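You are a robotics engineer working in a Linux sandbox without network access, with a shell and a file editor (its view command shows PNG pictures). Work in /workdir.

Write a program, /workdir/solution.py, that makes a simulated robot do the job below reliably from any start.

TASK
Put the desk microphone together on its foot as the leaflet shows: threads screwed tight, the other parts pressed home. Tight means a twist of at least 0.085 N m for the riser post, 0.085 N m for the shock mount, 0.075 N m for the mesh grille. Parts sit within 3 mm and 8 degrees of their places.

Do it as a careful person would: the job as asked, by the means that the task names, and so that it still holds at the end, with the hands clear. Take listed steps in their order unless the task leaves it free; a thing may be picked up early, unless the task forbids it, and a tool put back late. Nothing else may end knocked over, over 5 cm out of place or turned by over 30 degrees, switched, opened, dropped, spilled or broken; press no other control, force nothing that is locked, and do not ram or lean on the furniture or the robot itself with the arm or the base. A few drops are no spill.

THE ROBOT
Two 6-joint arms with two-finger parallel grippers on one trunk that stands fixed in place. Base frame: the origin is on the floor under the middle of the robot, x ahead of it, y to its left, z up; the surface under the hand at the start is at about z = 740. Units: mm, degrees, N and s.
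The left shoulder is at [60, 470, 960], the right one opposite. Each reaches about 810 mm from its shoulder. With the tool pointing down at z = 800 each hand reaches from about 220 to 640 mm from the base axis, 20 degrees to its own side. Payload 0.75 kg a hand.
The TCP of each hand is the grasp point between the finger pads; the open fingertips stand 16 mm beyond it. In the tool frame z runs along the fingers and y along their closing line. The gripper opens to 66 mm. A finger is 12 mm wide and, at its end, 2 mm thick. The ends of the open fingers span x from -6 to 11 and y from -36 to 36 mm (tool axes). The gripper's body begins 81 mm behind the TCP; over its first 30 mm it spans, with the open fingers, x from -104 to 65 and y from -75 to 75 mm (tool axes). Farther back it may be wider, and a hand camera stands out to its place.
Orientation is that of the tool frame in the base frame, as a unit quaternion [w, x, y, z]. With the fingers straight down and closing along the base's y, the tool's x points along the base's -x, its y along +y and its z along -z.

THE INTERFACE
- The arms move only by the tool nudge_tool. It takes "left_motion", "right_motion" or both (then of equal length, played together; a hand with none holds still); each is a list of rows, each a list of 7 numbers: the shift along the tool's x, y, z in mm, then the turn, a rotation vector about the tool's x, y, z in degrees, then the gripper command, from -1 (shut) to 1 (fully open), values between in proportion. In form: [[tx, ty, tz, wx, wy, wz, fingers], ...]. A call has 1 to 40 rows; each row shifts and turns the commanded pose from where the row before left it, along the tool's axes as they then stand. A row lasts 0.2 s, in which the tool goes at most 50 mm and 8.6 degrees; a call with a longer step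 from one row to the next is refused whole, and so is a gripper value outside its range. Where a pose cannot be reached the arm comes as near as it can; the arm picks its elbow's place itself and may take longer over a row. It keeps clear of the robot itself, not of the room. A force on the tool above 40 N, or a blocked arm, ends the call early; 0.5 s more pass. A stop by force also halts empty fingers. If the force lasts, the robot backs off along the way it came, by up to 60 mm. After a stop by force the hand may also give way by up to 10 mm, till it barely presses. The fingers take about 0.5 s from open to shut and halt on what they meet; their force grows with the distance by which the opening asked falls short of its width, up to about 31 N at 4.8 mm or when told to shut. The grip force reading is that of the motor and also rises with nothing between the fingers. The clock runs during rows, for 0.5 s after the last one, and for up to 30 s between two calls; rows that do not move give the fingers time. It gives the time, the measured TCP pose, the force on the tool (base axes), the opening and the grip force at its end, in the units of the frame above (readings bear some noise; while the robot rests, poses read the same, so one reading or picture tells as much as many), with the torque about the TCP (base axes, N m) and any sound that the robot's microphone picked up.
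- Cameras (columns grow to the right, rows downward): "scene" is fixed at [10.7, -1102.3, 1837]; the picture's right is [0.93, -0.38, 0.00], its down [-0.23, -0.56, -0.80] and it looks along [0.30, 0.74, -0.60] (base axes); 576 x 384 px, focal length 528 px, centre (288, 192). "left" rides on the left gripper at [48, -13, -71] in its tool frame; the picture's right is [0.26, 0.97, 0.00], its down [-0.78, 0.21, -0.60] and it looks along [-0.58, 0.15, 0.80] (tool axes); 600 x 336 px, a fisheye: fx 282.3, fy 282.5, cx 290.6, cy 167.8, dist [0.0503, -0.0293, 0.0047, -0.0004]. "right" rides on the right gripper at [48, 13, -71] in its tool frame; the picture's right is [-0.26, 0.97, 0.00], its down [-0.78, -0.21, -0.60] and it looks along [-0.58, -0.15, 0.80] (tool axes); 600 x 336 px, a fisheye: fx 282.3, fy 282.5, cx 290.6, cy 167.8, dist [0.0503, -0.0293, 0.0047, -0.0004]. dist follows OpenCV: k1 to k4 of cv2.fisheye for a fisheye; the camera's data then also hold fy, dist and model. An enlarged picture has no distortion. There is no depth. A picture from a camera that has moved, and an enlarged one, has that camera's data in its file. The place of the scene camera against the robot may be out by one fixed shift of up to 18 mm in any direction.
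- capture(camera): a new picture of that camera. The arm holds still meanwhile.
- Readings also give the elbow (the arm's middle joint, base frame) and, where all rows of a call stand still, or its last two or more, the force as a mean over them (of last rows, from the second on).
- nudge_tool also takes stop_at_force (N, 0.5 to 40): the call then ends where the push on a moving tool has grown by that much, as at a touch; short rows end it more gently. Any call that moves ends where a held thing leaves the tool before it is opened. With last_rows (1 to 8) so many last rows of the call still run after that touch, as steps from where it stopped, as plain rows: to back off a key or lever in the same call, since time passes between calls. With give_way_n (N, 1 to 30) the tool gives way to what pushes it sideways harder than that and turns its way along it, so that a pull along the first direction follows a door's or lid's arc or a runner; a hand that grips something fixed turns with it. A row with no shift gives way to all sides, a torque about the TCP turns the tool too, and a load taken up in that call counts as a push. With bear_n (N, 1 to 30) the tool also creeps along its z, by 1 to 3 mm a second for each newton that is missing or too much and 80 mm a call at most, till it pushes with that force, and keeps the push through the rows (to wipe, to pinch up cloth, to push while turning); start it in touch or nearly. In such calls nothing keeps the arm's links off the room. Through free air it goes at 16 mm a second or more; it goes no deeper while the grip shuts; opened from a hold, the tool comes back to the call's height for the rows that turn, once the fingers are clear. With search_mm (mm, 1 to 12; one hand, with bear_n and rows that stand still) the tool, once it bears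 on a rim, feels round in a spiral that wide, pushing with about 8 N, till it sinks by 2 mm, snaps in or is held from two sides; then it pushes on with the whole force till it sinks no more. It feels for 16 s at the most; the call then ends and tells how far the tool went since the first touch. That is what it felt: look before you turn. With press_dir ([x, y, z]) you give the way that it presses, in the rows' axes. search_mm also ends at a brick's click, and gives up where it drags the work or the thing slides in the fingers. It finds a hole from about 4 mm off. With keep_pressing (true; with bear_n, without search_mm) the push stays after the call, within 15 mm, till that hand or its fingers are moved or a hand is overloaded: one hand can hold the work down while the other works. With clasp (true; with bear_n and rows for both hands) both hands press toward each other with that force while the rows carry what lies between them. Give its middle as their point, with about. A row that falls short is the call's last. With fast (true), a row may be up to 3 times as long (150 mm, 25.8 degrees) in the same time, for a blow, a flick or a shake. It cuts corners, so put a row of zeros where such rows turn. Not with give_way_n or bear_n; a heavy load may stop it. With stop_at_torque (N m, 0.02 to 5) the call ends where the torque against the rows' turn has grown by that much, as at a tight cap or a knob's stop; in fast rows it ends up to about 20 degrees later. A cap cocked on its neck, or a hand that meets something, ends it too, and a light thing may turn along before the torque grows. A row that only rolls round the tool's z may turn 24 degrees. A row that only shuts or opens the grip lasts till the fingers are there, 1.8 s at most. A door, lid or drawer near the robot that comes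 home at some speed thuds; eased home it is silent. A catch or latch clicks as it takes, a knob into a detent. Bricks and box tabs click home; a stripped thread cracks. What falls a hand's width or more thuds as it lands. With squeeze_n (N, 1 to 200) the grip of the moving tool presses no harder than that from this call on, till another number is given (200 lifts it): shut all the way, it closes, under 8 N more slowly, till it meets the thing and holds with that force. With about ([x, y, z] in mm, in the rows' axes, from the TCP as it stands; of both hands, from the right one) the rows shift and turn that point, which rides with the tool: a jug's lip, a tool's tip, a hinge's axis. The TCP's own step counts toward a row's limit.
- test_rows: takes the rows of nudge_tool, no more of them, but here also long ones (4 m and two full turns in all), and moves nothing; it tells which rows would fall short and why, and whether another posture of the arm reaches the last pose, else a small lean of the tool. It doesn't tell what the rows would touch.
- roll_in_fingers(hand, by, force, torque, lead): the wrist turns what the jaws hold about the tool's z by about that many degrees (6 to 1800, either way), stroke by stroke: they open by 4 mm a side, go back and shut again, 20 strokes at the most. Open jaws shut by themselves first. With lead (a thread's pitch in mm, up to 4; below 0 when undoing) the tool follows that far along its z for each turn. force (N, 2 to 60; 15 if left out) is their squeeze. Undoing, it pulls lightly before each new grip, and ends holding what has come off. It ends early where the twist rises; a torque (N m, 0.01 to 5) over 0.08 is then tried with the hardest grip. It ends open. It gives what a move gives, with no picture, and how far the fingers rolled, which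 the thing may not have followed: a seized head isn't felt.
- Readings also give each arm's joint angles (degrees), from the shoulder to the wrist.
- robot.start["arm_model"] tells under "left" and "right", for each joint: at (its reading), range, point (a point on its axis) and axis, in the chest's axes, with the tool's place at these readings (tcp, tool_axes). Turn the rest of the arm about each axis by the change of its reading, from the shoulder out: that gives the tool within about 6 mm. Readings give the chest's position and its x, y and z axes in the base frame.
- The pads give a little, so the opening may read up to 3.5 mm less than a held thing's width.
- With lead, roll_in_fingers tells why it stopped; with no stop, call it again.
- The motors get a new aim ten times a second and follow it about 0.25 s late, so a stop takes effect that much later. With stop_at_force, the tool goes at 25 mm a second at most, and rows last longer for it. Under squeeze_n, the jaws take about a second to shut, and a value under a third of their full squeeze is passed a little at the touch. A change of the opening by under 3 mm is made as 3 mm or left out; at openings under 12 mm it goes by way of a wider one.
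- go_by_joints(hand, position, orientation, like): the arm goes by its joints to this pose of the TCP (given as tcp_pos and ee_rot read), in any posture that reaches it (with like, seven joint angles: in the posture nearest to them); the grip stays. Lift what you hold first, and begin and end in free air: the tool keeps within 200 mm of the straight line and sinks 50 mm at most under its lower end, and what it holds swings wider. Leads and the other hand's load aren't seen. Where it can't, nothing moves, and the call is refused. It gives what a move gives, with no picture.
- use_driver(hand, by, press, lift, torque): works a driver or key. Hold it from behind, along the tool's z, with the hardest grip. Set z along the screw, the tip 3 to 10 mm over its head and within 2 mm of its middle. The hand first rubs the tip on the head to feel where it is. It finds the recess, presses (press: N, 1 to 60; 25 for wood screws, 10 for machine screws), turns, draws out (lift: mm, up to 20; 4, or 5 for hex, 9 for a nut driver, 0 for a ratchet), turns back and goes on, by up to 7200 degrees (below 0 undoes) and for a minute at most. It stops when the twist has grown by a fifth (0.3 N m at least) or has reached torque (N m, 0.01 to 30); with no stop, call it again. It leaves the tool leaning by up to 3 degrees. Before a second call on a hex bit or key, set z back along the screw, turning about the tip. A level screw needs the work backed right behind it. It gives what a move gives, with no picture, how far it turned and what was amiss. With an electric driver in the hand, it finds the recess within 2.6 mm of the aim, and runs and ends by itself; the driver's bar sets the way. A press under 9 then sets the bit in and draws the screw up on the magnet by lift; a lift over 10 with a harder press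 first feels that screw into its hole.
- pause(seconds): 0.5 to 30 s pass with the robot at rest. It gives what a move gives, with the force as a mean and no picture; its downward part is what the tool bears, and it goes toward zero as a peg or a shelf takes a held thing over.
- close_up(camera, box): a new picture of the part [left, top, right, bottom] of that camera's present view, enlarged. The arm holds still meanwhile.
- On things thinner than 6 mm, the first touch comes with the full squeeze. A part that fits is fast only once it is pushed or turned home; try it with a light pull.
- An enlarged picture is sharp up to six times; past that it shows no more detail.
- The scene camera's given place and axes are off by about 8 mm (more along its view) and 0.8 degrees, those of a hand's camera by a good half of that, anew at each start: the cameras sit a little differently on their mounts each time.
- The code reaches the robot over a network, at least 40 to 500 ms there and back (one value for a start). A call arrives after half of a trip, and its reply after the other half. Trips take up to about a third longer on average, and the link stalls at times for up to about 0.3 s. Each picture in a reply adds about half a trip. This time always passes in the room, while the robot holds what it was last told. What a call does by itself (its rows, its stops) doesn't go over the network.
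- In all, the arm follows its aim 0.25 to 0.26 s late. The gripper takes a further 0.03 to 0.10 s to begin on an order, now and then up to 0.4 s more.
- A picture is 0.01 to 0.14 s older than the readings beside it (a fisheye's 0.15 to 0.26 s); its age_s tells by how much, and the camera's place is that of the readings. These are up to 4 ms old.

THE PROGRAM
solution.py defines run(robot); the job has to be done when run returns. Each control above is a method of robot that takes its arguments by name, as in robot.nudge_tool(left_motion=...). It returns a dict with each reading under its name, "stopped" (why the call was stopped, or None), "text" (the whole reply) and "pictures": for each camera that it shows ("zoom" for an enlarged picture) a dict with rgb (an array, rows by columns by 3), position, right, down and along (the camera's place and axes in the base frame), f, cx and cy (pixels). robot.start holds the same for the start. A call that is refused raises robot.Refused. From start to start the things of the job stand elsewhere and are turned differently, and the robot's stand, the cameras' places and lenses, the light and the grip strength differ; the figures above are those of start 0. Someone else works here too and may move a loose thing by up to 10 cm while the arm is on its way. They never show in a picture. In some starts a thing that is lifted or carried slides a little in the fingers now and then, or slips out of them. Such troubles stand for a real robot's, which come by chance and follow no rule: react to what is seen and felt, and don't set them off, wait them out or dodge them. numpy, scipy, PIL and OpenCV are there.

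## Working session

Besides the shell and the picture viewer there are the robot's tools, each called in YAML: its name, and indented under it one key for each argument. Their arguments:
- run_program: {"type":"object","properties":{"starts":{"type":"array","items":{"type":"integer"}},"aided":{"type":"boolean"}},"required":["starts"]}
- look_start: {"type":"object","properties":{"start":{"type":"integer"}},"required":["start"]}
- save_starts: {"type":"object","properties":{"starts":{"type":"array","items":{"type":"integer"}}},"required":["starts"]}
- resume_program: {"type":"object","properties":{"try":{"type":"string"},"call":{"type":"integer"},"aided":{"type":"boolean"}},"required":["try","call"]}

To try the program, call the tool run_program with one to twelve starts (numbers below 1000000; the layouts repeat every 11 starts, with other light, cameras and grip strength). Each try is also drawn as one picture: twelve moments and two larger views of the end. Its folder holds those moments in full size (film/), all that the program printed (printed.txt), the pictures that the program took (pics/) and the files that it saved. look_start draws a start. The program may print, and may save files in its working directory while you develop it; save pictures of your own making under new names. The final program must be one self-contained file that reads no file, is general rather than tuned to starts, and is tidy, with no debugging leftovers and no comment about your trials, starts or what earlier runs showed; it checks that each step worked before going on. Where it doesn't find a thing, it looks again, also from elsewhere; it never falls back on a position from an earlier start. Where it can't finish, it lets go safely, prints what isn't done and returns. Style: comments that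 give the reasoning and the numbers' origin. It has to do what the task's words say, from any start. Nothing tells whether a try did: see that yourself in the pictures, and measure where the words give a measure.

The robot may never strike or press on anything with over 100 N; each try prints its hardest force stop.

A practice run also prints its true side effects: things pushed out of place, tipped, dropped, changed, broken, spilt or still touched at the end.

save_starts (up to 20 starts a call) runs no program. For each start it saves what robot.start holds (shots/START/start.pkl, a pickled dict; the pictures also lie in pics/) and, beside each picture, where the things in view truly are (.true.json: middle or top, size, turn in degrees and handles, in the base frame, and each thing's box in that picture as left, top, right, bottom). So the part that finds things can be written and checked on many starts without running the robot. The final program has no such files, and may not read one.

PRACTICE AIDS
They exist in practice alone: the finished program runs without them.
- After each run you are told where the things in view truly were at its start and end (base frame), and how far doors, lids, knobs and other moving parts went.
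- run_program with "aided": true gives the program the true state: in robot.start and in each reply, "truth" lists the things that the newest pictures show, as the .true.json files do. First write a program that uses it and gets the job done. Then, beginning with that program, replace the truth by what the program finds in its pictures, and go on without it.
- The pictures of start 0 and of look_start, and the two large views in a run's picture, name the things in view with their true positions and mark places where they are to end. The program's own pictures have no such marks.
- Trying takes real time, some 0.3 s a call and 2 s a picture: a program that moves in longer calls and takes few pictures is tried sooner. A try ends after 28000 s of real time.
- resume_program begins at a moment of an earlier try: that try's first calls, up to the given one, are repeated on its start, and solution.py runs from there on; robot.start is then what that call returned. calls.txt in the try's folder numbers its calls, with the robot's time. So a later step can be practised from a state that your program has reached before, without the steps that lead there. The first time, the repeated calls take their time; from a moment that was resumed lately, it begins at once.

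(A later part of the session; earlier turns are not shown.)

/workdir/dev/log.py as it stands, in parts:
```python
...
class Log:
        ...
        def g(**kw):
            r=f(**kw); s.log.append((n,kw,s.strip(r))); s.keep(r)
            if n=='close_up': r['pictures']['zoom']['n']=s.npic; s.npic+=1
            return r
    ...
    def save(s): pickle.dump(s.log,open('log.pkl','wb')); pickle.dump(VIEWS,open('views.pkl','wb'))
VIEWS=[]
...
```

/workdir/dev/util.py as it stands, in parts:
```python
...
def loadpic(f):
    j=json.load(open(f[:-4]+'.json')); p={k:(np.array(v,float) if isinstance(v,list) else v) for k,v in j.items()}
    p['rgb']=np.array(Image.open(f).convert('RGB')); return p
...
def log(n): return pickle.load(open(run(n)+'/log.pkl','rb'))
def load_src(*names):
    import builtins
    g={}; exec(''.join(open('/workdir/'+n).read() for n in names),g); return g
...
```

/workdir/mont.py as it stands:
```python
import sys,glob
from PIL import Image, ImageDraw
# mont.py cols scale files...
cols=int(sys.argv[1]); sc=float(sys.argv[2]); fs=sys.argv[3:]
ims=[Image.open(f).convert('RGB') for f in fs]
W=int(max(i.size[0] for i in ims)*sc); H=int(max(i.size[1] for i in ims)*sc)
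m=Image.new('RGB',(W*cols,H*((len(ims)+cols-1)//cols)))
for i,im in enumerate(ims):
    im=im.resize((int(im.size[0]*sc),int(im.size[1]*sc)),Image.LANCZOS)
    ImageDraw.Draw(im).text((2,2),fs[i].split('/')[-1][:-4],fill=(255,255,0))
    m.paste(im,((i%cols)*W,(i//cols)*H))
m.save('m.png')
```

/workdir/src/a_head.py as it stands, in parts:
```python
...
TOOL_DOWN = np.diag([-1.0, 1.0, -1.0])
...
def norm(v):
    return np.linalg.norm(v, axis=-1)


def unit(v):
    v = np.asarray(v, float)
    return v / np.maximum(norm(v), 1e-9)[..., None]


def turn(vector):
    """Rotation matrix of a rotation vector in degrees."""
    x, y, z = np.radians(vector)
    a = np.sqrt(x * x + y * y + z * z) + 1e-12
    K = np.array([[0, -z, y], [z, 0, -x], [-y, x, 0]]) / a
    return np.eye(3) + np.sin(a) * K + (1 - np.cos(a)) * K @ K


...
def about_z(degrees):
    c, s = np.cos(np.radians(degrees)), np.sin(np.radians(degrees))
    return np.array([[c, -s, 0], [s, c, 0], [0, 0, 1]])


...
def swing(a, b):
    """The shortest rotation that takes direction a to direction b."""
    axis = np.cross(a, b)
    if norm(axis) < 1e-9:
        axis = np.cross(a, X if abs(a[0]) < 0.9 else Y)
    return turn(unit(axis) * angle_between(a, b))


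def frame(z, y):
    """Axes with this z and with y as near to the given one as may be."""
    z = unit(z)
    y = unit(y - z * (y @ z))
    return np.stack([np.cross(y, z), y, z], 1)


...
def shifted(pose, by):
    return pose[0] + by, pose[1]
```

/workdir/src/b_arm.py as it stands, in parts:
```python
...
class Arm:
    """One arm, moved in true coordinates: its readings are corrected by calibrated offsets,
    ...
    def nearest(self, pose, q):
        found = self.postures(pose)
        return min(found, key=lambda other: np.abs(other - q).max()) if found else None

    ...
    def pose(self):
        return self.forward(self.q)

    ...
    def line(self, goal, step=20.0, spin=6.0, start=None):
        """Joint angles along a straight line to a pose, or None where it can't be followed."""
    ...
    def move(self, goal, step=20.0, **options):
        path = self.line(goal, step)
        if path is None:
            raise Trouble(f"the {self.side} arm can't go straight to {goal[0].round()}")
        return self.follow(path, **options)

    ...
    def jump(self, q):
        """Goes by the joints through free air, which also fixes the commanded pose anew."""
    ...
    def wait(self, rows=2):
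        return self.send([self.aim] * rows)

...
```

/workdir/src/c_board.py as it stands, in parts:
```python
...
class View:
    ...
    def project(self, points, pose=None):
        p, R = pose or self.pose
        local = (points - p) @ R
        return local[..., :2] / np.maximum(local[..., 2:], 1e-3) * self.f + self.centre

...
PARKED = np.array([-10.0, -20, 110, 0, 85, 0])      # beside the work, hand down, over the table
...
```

View /workdir/m.png

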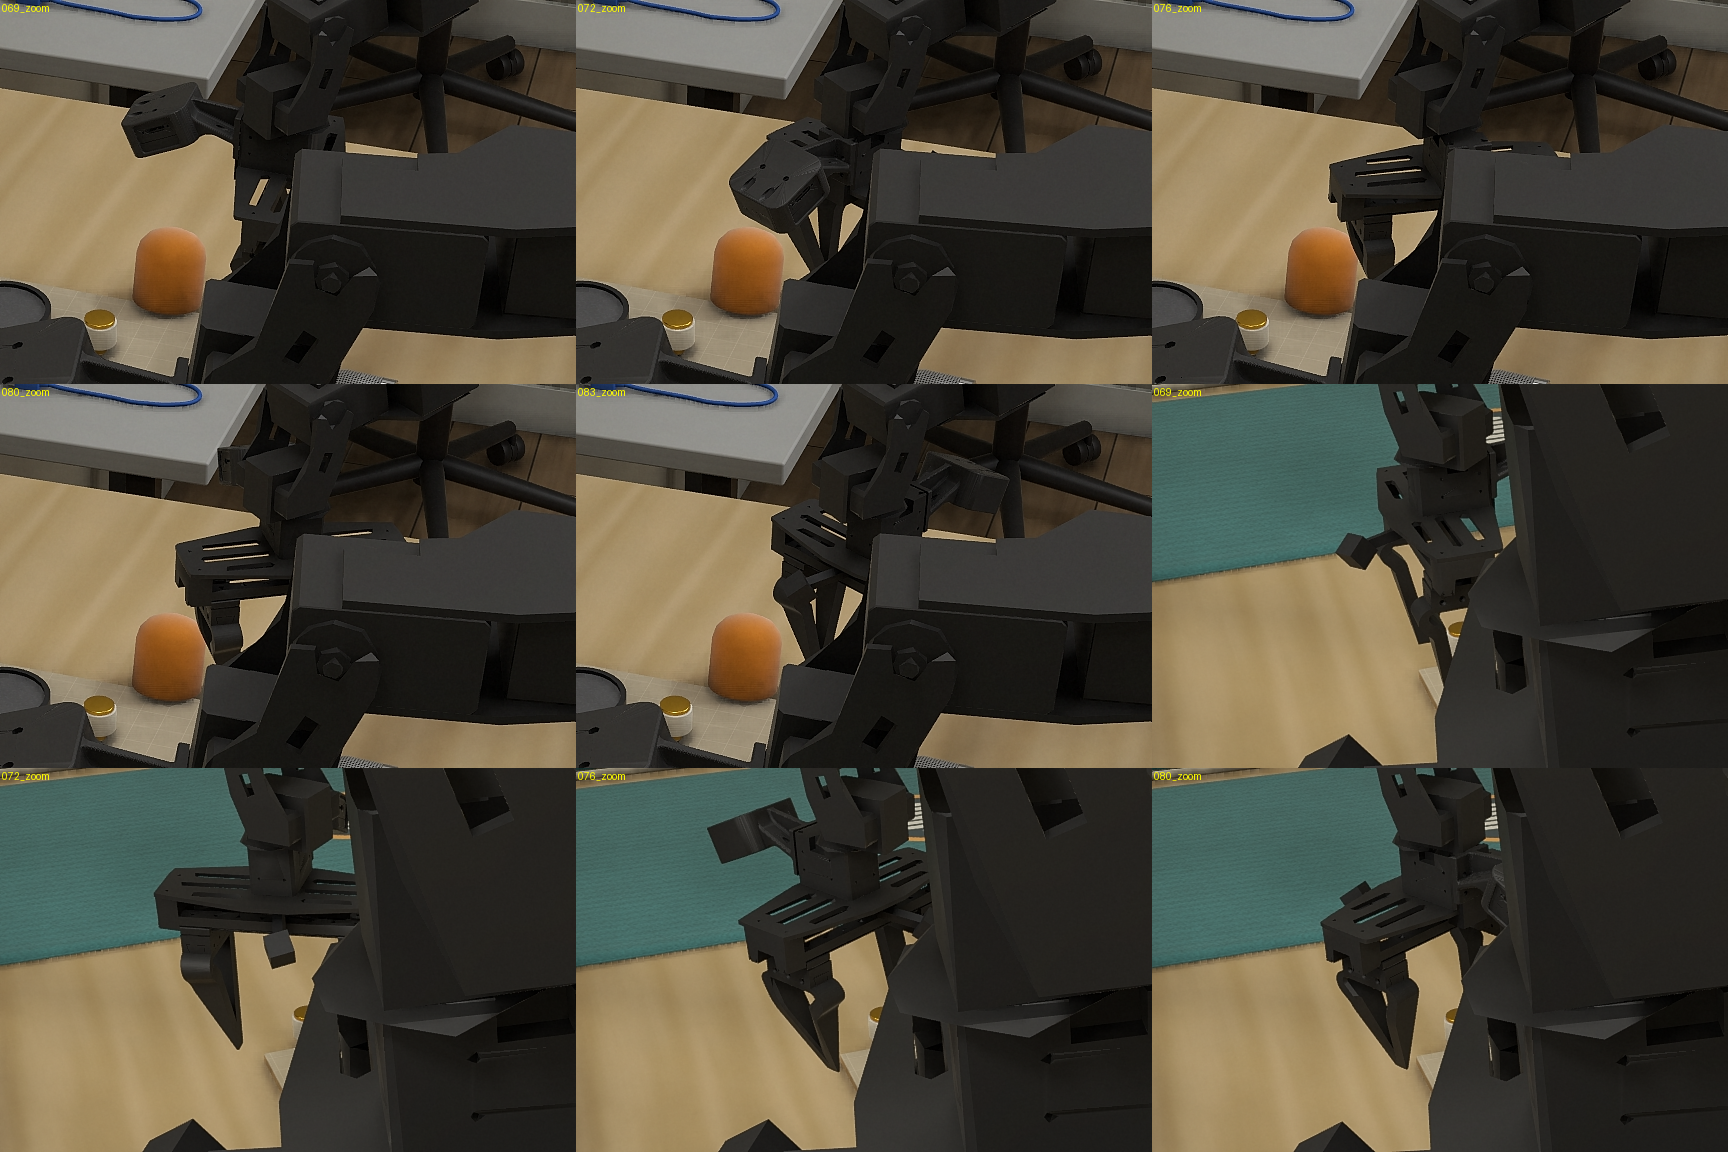

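```bash
cd /workdir; cat showtruth.py; python3 - <<'E'
import json,glob
t=json.load(open(glob.glob('shots/3/*scene*.true.json')[0] if glob.glob('shots/3/*scene*.true.json') else glob.glob('shots/3/**/*scene*.true.json',recursive=True)[0]))
print(type(t)); 
for x in (t if isinstance(t,list) else t['things'])[:4]: print(x)
E
python3 showtruth.py 3
```

```text
import json,sys,pickle
for i in map(int,sys.argv[1:]):
    th={}
    for c in ['scene','left','right']:
        for t in json.load(open(f'shots/{i}/pics/000_{c}.true.json'))['things']:
            th[t['name']]=t
    s=pickle.load(open(f'shots/{i}/start.pkl','rb'))
    print('start',i,'L',s['left_tcp_pos'],'R',s['right_tcp_pos'],'chest',s['chest position'],s['chest axes'][0],'cam',s['scene']['position'] if 'scene' in s else s['pictures']['scene']['position'])
    for n in sorted(th):
        t=th[n]; print('   %-22s'%n,t['centre'],t['size'],'yaw',t['yaw'],'tilt',t['tilt'],t['foot_top_z'],{k:v for k,v in t.items() if k not in('name','centre','size','yaw','tilt','foot_top_z','box')})
<class 'dict'>
{'name': 'stand foot', 'centre': [426.0, 118.0, 764.0], 'size': [130.0, 130.0, 32.0], 'yaw': -172.0, 'tilt': 0, 'foot_top_z': [748.0, 780.0], 'box': [265, 222, 323, 267]}
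{'name': 'riser post', 'centre': [512.0, 345.0, 758.0], 'size': [20.0, 20.0, 52.0], 'yaw': -1.0, 'tilt': 90, 'foot_top_z': [748.0, 768.0], 'box': [295, 182, 315, 191]}
{'name': 'shock mount', 'centre': [397.0, 320.0, 767.0], 'size': [58.0, 58.0, 38.0], 'yaw': 151.0, 'tilt': 0, 'foot_top_z': [748.0, 786.0], 'box': [253, 182, 276, 203]}
{'name': 'microphone body', 'centre': [619.0, 302.0, 767.0], 'size': [38.0, 38.0, 70.0], 'yaw': 151.0, 'tilt': 90, 'foot_top_z': [748.0, 786.0], 'box': [335, 178, 365, 197]}
start 3 L [384.7, 406.6, 1079.8] R [290.0, -9.1, 1037.9] chest [0.0, -0.0, 959.9] [1.0, 0.0, 0.0] cam [ 212.9 -789.2 1514.4]
   beige project board    [515.0, 126.0, 750.0] [500.0, 250.0, 21.0] yaw -91.0 tilt 0 [740.0, 761.0] {}
   foam windscreen        [505.0, -43.0, 778.0] [54.0, 54.0, 60.0] yaw 19.0 tilt 0 [748.0, 808.0] {}
   mesh grille            [334.0, 19.0, 760.0] [40.0, 40.0, 52.0] yaw -156.0 tilt 90 [734.0, 786.0] {}
   microphone body        [619.0, 302.0, 767.0] [38.0, 38.0, 70.0] yaw 151.0 tilt 90 [748.0, 786.0] {}
   microphone capsule     [503.0, 244.0, 763.0] [26.0, 26.0, 31.0] yaw 85.0 tilt 0 [748.0, 779.0] {}
   pop filter             [591.0, 7.0, 765.0] [76.0, 14.0, 196.0] yaw -1.0 tilt 90 [758.0, 772.0] {}
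   riser post             [512.0, 345.0, 758.0] [20.0, 20.0, 52.0] yaw -1.0 tilt 90 [748.0, 768.0] {}
   shock mount            [397.0, 320.0, 767.0] [58.0, 58.0, 38.0] yaw 151.0 tilt 0 [748.0, 786.0] {}
   stand foot             [426.0, 118.0, 764.0] [130.0, 130.0, 32.0] yaw -172.0 tilt 0 [748.0, 780.0] {}
```

```bash
cd /workdir; python3 - <<'E'
import json,glob,numpy as np,cv2
W=420
ims=[]
for s in range(11):
    T={}
    for f in glob.glob(f'shots/{s}/**/*.true.json',recursive=True):
        t=json.load(open(f))
        for x in (t if isinstance(t,list) else t['things']): T[x['name']]=x
    im=np.full((330,W,3),255,np.uint8)
    P=lambda x,y:(int(W/2-y*0.45),int(330-(x-100)*0.45))
    for sy in(470,-470):
        cv2.circle(im,P(60,sy),int(550*0.45),(200,200,255),1); cv2.circle(im,P(60,sy),int(600*0.45),(150,150,255),1)
    for n,x in T.items():
        c=x.get('centre') or x.get('top')
        if 'board' in n:
            cv2.rectangle(im,P(c[0]-125,c[1]-250),P(c[0]+125,c[1]+250),(0,150,0),1)
        k={'stand foot':65,'riser':12,'shock':29,'body':19,'capsule':13,'grille':20,'foam':27,'pop':38}
        for key,r in k.items():
            if key in n:
                cv2.circle(im,P(*c[:2]),int(r*0.45),(0,0,0),1); cv2.putText(im,key[:5]+('/' if x.get('tilt_deg',x.get('tilt',0))>45 else ''),P(*c[:2]),0,0.35,(200,0,0))
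    cv2.putText(im,str(s),(5,20),0,0.7,(0,0,0)); ims.append(im)
ims.append(ims[-1]*0+255)
cv2.imwrite('m.png',np.vstack([np.hstack(ims[i:i+4]) for i in (0,4,8)]))
E
```

```text
(no output)
```

View /workdir/m.png

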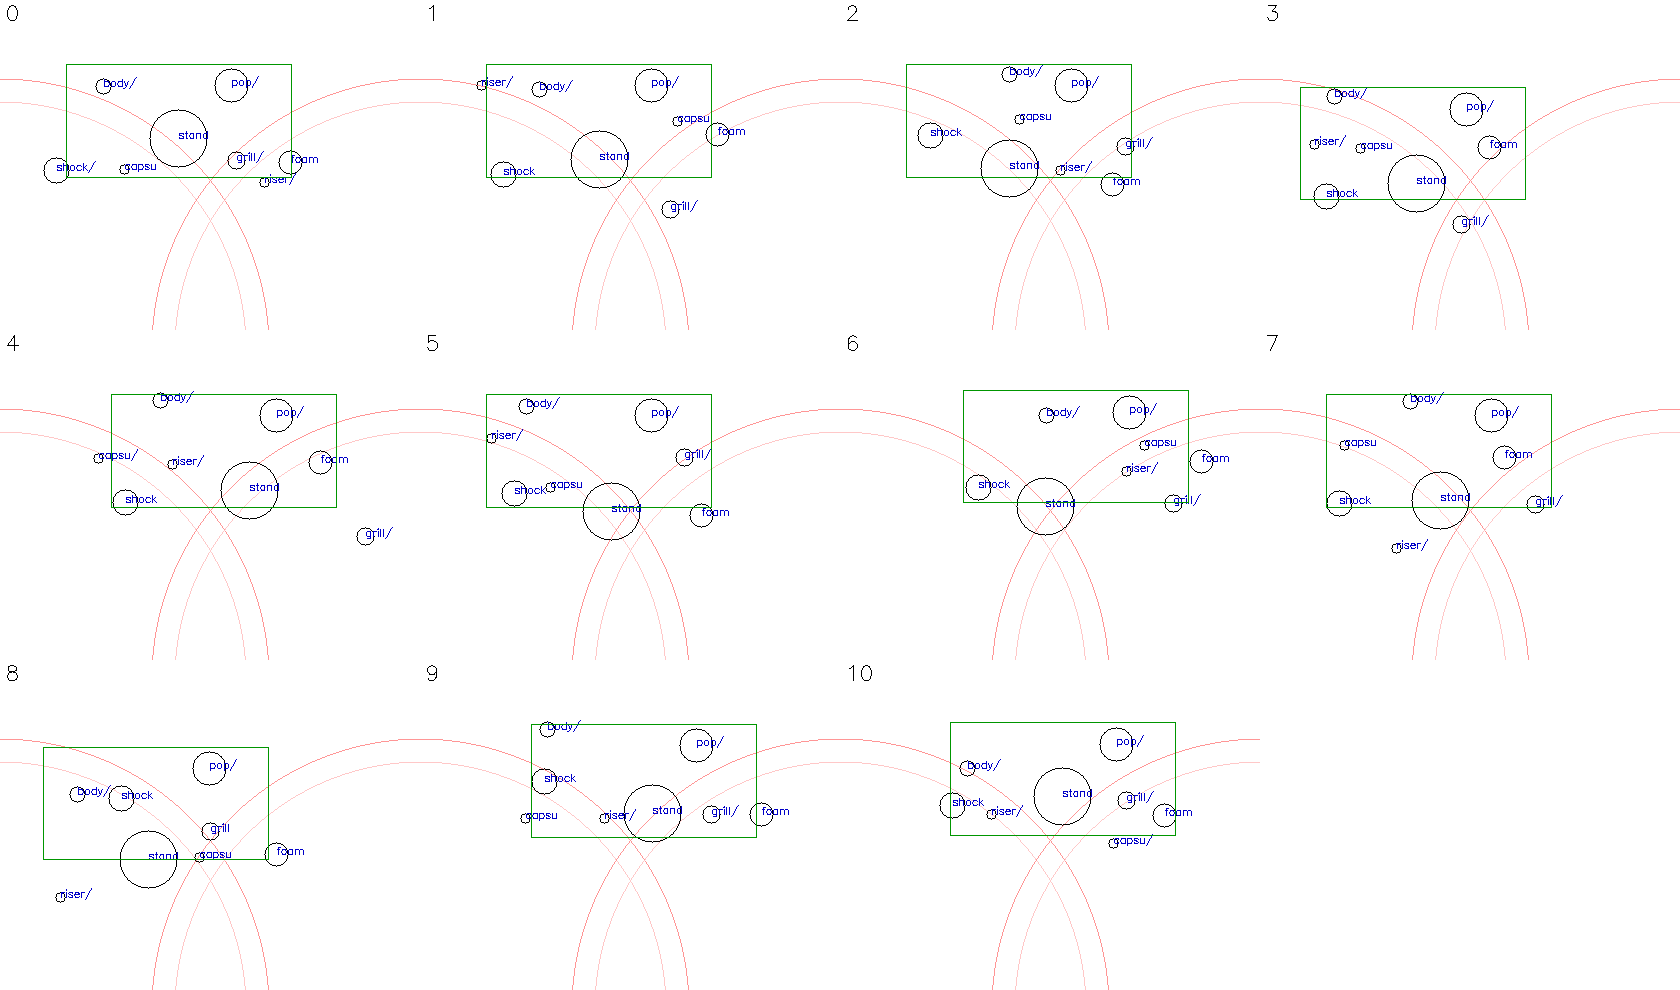

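```bash
cd /workdir; mkdir -p cal; for s in 1 3 9; do cp runs/007_start$s/cal.pkl cal/$s.pkl; done
python3 - <<'E'
import pickle,json,sys
sys.path.insert(0,'dev')
from util import *
# key of each cached calibration: the start's left tcp
idx={}
for s in (1,3,9):
    L=pickle.load(open(f'runs/007_start{s}/log.pkl','rb')); print(s,L[0][2]['left_tcp_pos'],L[0][2]['right_tcp_pos'], pickle.load(open(f'shots/{s}/start.pkl','rb'))['left_tcp_pos'])
    print(pickle.load(open(f'cal/{s}.pkl','rb'))[0][0])
E
cat > dev/e5.py <<'E'
def cached(robot):
    import os
    key=np.array(robot.start['left_tcp_pos'])
    s=min(range(11),key=lambda i:norm(np.array(pickle.load(open(f'/workdir/shots/{i}/start.pkl','rb'))['left_tcp_pos'])-key))
    board,cal=pickle.load(open(f'/workdir/cal/{s}.pkl','rb'))
    arms=[Arm(robot,'left'),Arm(robot,'right')]
    for a,c in zip(arms,cal): a.offset,a.shift,a.mount=c
    for a in arms: a.jump(PARKED)
    return arms,board
CORN=np.array([[x,y,z] for x in(-104,65) for y in(-75,75) for z in(-81,-150)]+[[0,36,16],[0,-36,16],[65,0,-60]])
def cam_pose(a,at,d,el,az,roll):
    look=-about_z(az)@np.array([np.cos(np.radians(el)),0,np.sin(np.radians(el))])
    sight=a.mount[1]@unit([0,-0.33,1])
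    R=turn(look*roll)@swing(about_z(az+180)@TOOL_DOWN@sight,look)@about_z(az+180)@TOOL_DOWN
    return at-look*d-R@a.mount[0],R
def run(robot):
    robot=Log(robot)
    try:
        arms,board=cached(robot); L,Rr=arms
        rng=np.random.default_rng(1)
        tb=robot.truth['beige project board']; off=np.r_[board[0][:2]-tb['centre'][:2],0]
        for a in arms:
            for name,t in list(robot.truth.items()):
                if 'board' in name: continue
                at=np.array(t['centre'])+off
                if (at[1]>-20)!=(a is L) and 'pop' not in name: continue
                if 'pop' in name and a is L: continue
                for at in ([at+[0,70,0],at+[0,-50,0]] if 'pop' in name else [at]):
                  cands=[]
                  for k in range(3000):
                    el,az=rng.uniform(20,90),rng.uniform(-180,180); d=190 if 'foot' in name else 165
                    p,R=cam_pose(a,at,d,el,az,rng.uniform(-180,180) if k%2 else 0); q=a.nearest((p,R),PARKED)
                    C=p+CORN@R.T
                    if q is None or C[:,2].min()<815 or C[:,0].max()>board[0][0]+150 or abs(q[3])>100 or q[4]<0: continue
                    cands.append((unit(p+R@a.mount[0]-at),q))
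                  if not cands: continue
                  pick=[min(cands,key=lambda c:c[0][2])]
                  for k in range(4): pick.append(max(cands,key=lambda c:min(norm(c[0]-o[0]) for o in pick)))
                  for _,q in pick:
                    a.move(shifted(a.pose,[-25,0,40])) if a.line(shifted(a.pose,[-25,0,40])) else 0
                    a.jump(q); a.wait(2); a.look(at,85 if 'foot' in name else 60 if 'pop' in name else 48); VIEWS[-1]['name']=name
            a.jump(PARKED)
        # gripper outline
        at=np.array([300,-110,870.]); 
        Lq=None
        for roll in(0,30,60,90,120,150):
            R=frame(Y,X)@about_z(roll); q=Rr.nearest((at+[0,60,0],R),PARKED if roll==0 else Rr.q)
            Rr.jump(q); Rr.wait()
            if Lq is None:
                for el in(80,70,60):
                  for r in(0,90,-90):
                    Lq=L.nearest(cam_pose(L,at,270,el,110,r),PARKED) if Lq is None else Lq
                L.jump(Lq); L.wait()
            L.look(at,135); VIEWS[-1].update(name='gripper',tool=Rr.pose,width=Rr.width)
        L.jump(PARKED)
    except Exception: traceback.print_exc(file=__import__('sys').stdout)
    finally: robot.save()
E
cat src/a_head.py src/b_arm.py src/c_board.py dev/log.py dev/e5.py > solution.py
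```

```text
1 [362.4, 208.9, 1005.5] [335.3, -115.2, 983.3] [362.4, 208.9, 1005.5]
[567.90473619  66.64964449 748.        ]
3 [384.7, 406.6, 1079.8] [290.0, -9.1, 1037.9] [384.7, 406.6, 1079.8]
[510.2200447 127.9104551 748.       ]
9 [375.1, 184.5, 995.5] [314.8, -162.7, 1071.5] [375.1, 184.5, 995.5]
[560.17772329 -27.18041877 748.        ]
```

run_program:
  starts: [3,9]
  aided: true

```text
start 3: the program ran to its end; ended at 284 s after 205 calls; force stops 0; side effects: none; picture: runs/008_start3/film.png
truly, at the start (base frame, mm): stand foot middle [426.0, 118.0, 764.0], turned -172.0 degrees; riser post middle [512.0, 345.0, 758.0], turned -1.0 degrees; shock mount middle [397.0, 320.0, 767.0], turned 151.0 degrees; microphone body middle [619.0, 302.0, 767.0], turned 151.0 degrees; microphone capsule middle [503.0, 244.0, 763.0], turned 85.0 degrees; mesh grille middle [334.0, 19.0, 760.0], turned -156.0 degrees; foam windscreen middle [505.0, -43.0, 778.0], turned 19.0 degrees; pop filter middle [591.0, 7.0, 765.0], turned -1.0 degrees; beige project board middle [515.0, 126.0, 750.0], turned -91.0 degrees
truly, at the end (base frame, mm): stand foot middle [426.0, 118.0, 764.0], turned -172.0 degrees; riser post middle [512.0, 345.0, 758.0], turned -12.0 degrees; shock mount middle [397.0, 320.0, 767.0], turned 151.0 degrees; microphone body middle [619.0, 302.0, 767.0], turned -132.0 degrees; microphone capsule middle [503.0, 244.0, 763.0], turned 85.0 degrees; mesh grille middle [334.0, 19.0, 760.0], turned -156.0 degrees; foam windscreen middle [505.0, -43.0, 778.0], turned 19.0 degrees; pop filter middle [591.0, 7.0, 765.0], turned -1.0 degrees; beige project board middle [515.0, 126.0, 750.0], turned -91.0 degrees

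start 9: the program ran to its end; ended at 292 s after 204 calls; force stops 0; side effects: none; picture: runs/008_start9/film.png
truly, at the start (base frame, mm): stand foot middle [493.0, -50.0, 764.0], turned 180.0 degrees; riser post middle [481.0, 56.0, 758.0], turned -172.0 degrees; shock mount middle [564.0, 189.0, 767.0], turned -93.0 degrees; microphone body middle [680.0, 183.0, 767.0], turned 101.0 degrees; microphone capsule middle [482.0, 233.0, 755.0], turned -156.0 degrees; mesh grille middle [490.0, -182.0, 768.0], turned 83.0 degrees; foam windscreen middle [491.0, -292.0, 776.0], turned 162.0 degrees; pop filter middle [643.0, -148.0, 765.0], turned 0.0 degrees; beige project board middle [565.0, -30.0, 750.0], turned -90.0 degrees
truly, at the end (base frame, mm): stand foot middle [493.0, -50.0, 764.0], turned 180.0 degrees; riser post middle [481.0, 56.0, 758.0], turned -172.0 degrees; shock mount middle [564.0, 189.0, 767.0], turned -93.0 degrees; microphone body middle [680.0, 183.0, 767.0], turned 101.0 degrees; microphone capsule middle [482.0, 233.0, 755.0], turned -156.0 degrees; mesh grille middle [490.0, -182.0, 768.0], turned 83.0 degrees; foam windscreen middle [491.0, -292.0, 776.0], turned 162.0 degrees; pop filter middle [643.0, -148.0, 765.0], turned 0.0 degrees; beige project board middle [565.0, -30.0, 750.0], turned -90.0 degrees; teal t-shirt middle [580.0, 720.0, 742.0], its own corners (two of the hem, then the upper outer ends) [[213.0, 969.0, 742.0], [213.0, 471.0, 742.0], [763.0, 358.0, 741.0], [762.0, 1082.0, 741.0]], the middle of its top edge [893.0, 720.0, 742.0], 100% lying open
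```

```bash
cd /workdir; cat runs/008_start3/printed.txt; python3 mont.py 8 0.38 $(ls runs/008_start3/pics/*zoom.png)
```

```text
(no output)
```

View /workdir/m.png

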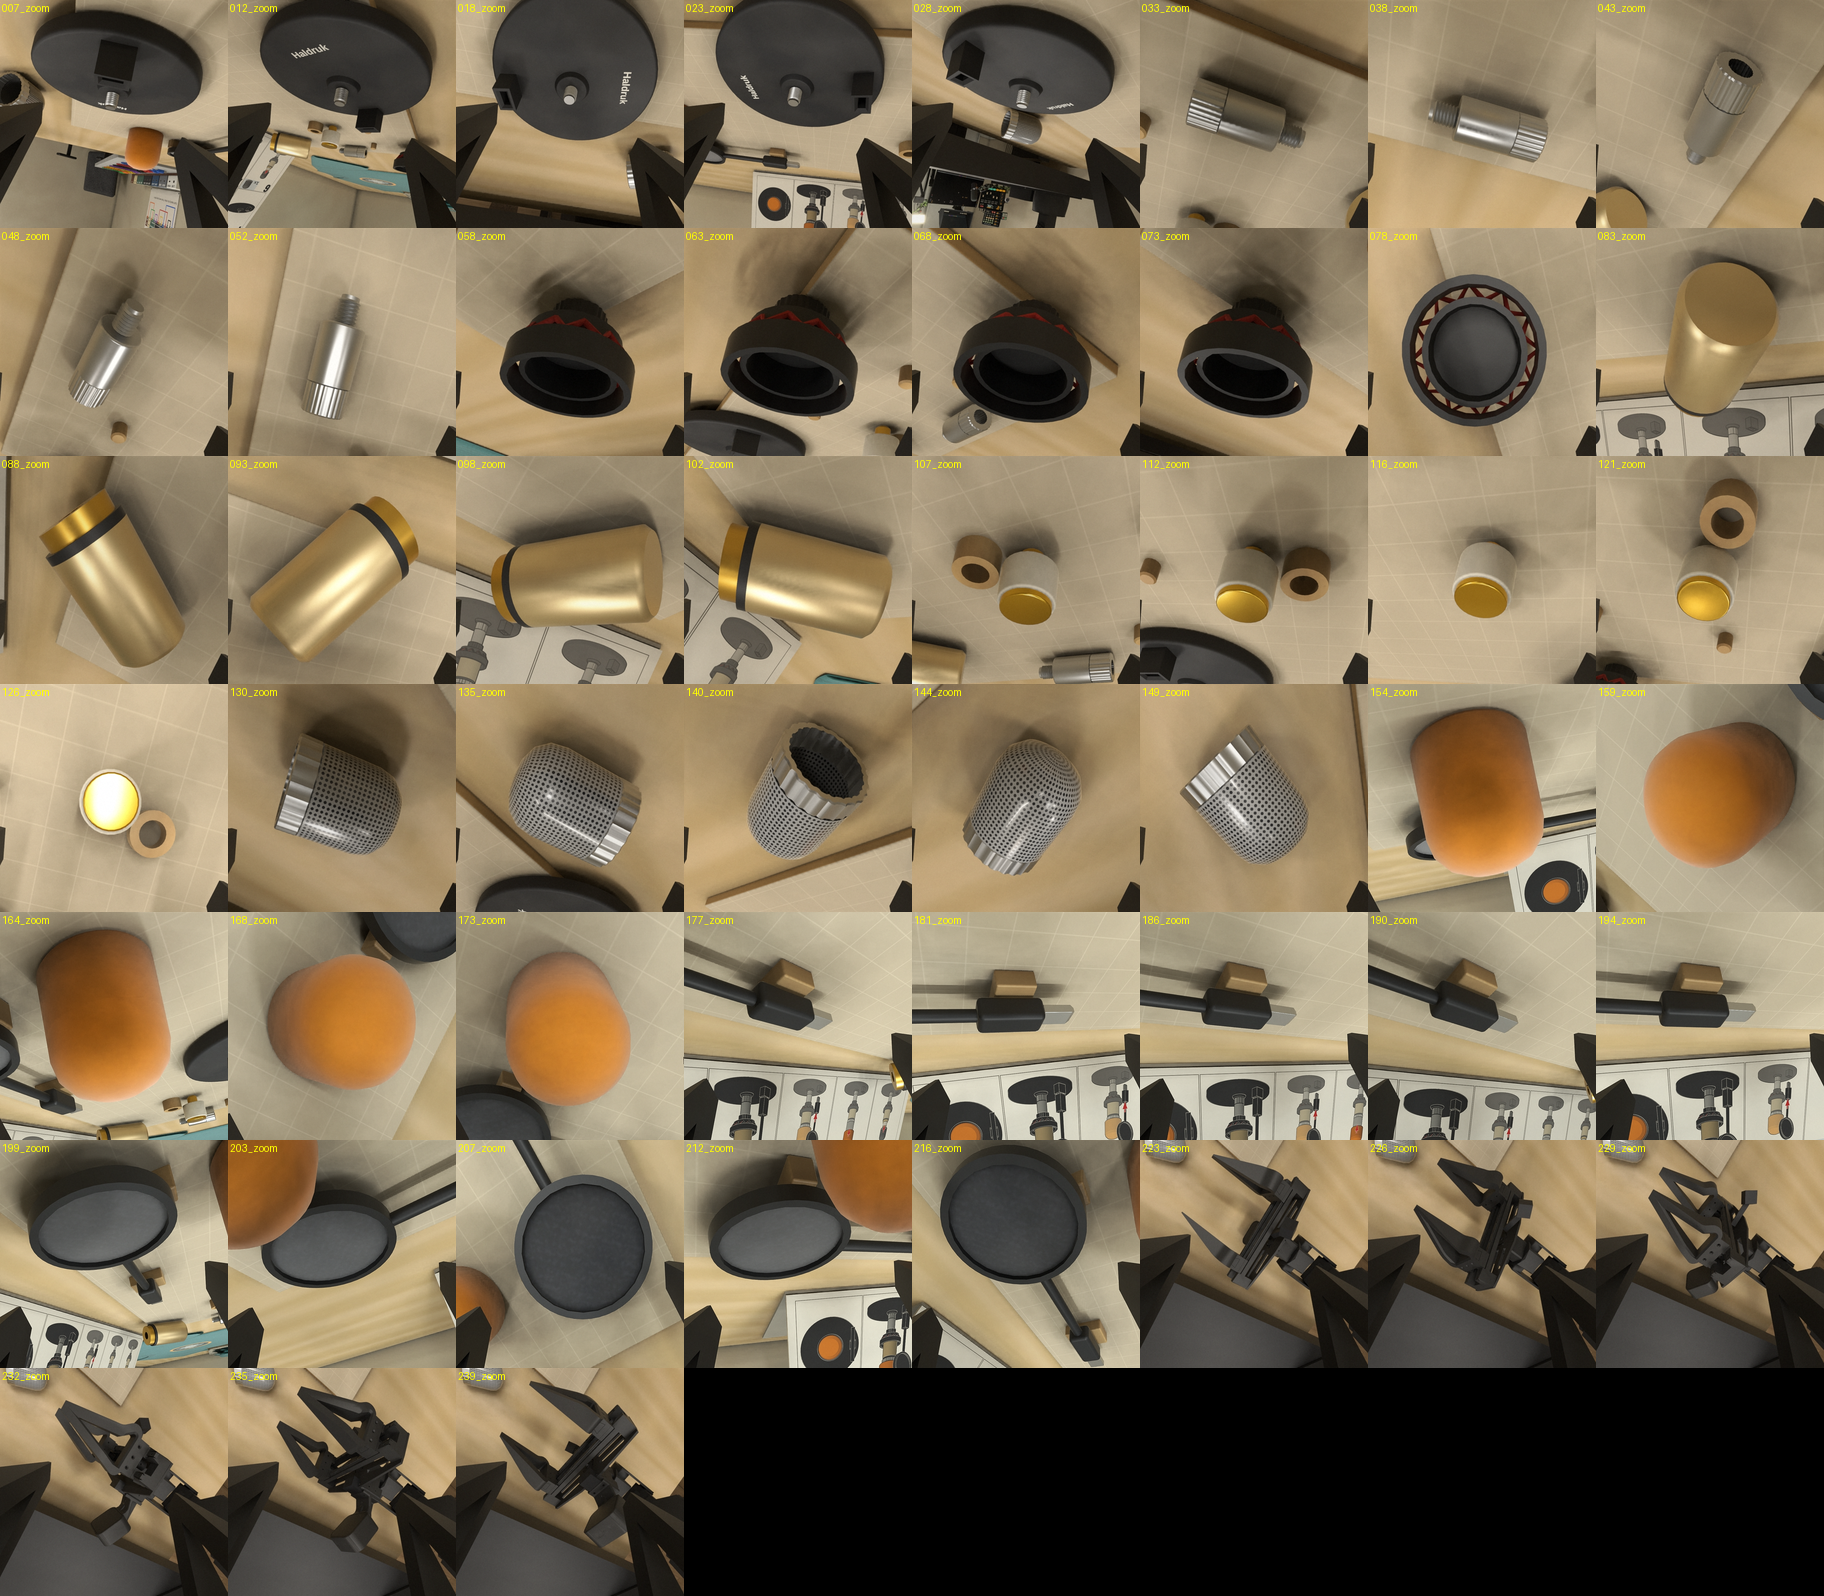

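```bash
cd /workdir; cat >> dev/util.py <<'E'
def views(G,d):
    """View objects of a run, with the dev notes"""
    V=pickle.load(open(d+'/views.pkl','rb')); fs=sorted(glob.glob(d+'/pics/*zoom.png'),key=lambda f:int(f.split('/')[-1].split('_')[0])); out=[]
    class A: pass
    for v in V:
        if v['n'] is None: continue
        w=G['View'](loadpic(fs[v['n']]),v['pose']); w.note=v; w.file=fs[v['n']]
        if v['side']:
            a=A(); a.side=v['side']; a.mount=v['cal'][2]; w.arm=a; w.reading=v['reading']; w.opening=v['opening']
        out.append(w)
    return out
def rectify(v,o,ax,ay,xr,yr,s=4,step=10):
    x,y=np.meshgrid(np.arange(xr[0],xr[1],1/s),np.arange(yr[0],yr[1],1/s))
    px=v.project(o+x[...,None]*ax+y[...,None]*ay).astype(np.float32)
    im=cv2.remap(np.ascontiguousarray(v.rgb[...,::-1]),px,None,cv2.INTER_LINEAR)
    im=(255*(im/255.)**0.6).astype(np.uint8); g=im.copy()
    for a in range(-(-xr[0]//step)*step,xr[1],step):
        u=int((a-xr[0])*s); cv2.line(g,(u,0),(u,g.shape[0]),(0,0,255) if a==0 else (255,200,0),1)
    for a in range(-(-yr[0]//step)*step,yr[1],step):
        u=int((a-yr[0])*s); cv2.line(g,(0,u),(g.shape[1],u),(0,0,255) if a==0 else (255,200,0),1)
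    im=cv2.addWeighted(im,0.65,g,0.35,0)
    for a in range(-(-xr[0]//(2*step))*2*step,xr[1],2*step): cv2.putText(im,str(a),(int((a-xr[0])*s),10),0,0.4,(0,0,0))
    for a in range(-(-yr[0]//(2*step))*2*step,yr[1],2*step): cv2.putText(im,str(a),(0,int((a-yr[0])*s)),0,0.4,(0,0,0))
    return im
E
python3 - <<'E'
import sys; sys.path.insert(0,'dev')
from util import *
G=load_src('src/a_head.py','src/b_arm.py','src/c_board.py')
V=[v for v in views(G,'runs/008_start3') if v.note.get('name')=='gripper']
for v in V: p,R=v.note['tool']; print((R.T@(v.pose[0]-p)).round())
p,R=V[0].note['tool']; a=rectify(V[0],p,R[:,1],R[:,2],(-90,90),(-170,30),4)
p,R=V[3].note['tool']; c=R.T@(V[3].pose[0]-p); b=rectify(V[3],p+R[:,1]*np.sign(c[1])*35,R[:,0],R[:,2],(-60,70),(-170,30),4); b2=rectify(V[3],p,R[:,0],R[:,2],(-115,75),(-170,30),4)
cv2.imwrite('m.png',np.hstack([a,b,b2]))
E
```

```text
[255. -32.  26.]
[ 204. -155.   25.]
[  98. -235.   26.]
[ -32. -253.   25.]
[-154. -202.   25.]
[-234.  -98.   25.]
```

View /workdir/m.png

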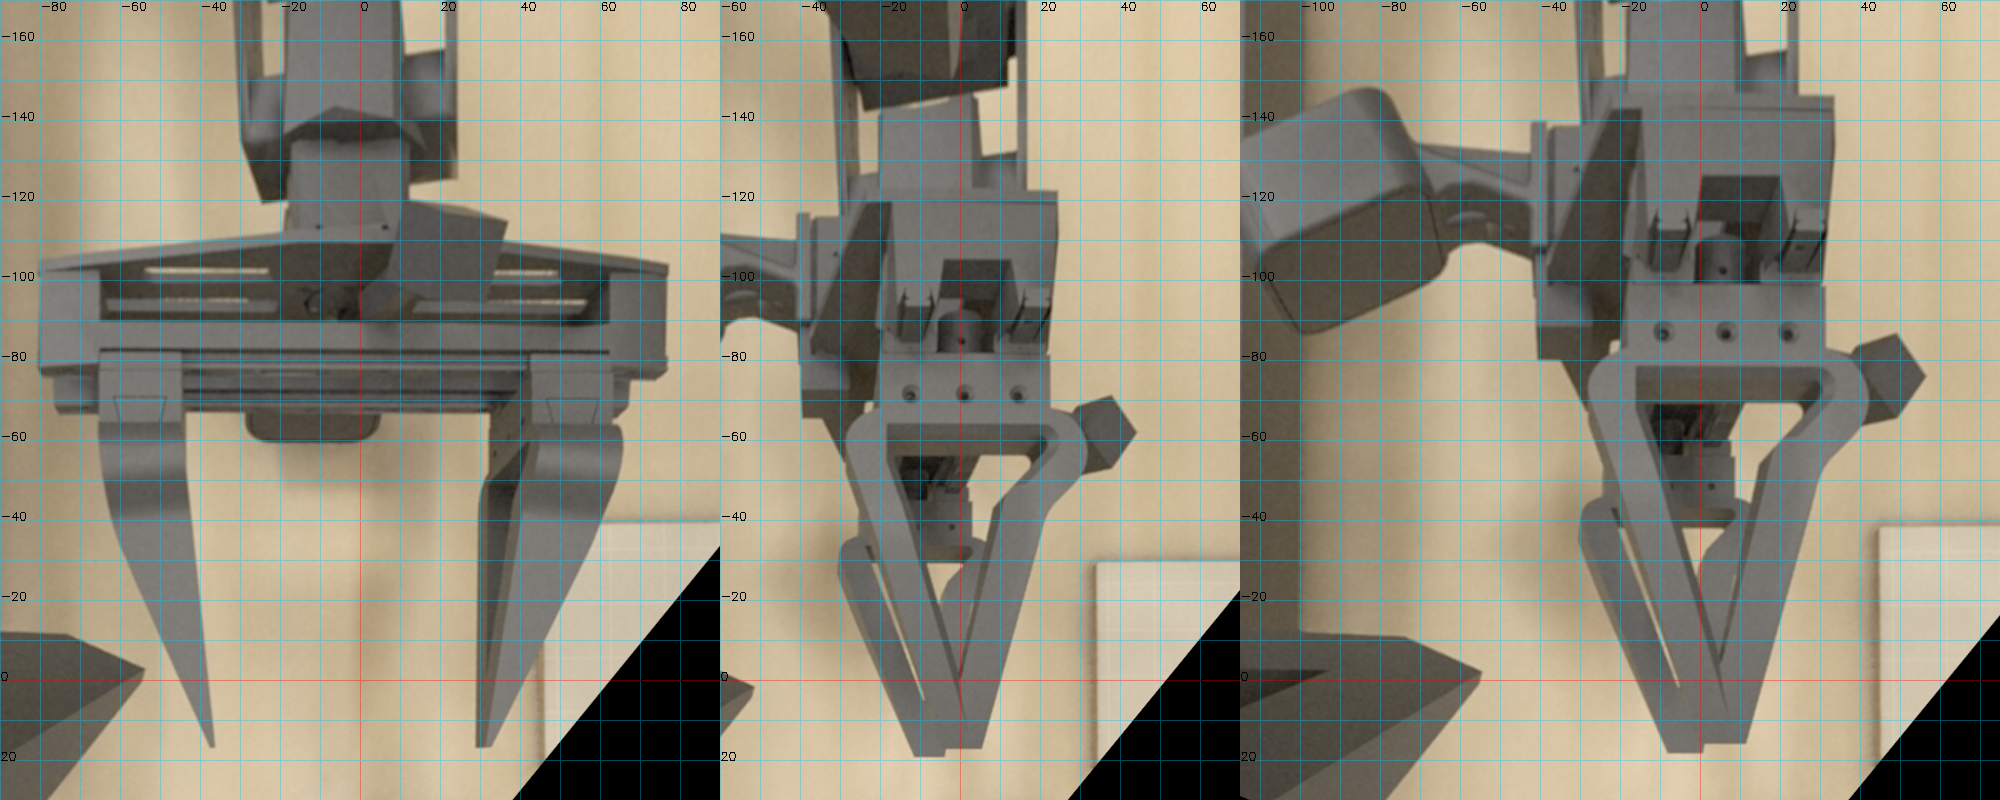

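```bash
cd /workdir; python3 - <<'E'
import sys; sys.path.insert(0,'dev')
from util import *
import subprocess
P='runs/008_start3/pics/'
ims=[(255*(cv2.imread(P+n+'_zoom.png')/255.)**0.55).astype(np.uint8) for n in ('028','018','058','078','140','186')]
cv2.imwrite('m.png',np.vstack([np.hstack(ims[:3]),np.hstack(ims[3:])]))
E
```

```text
(no output)
```

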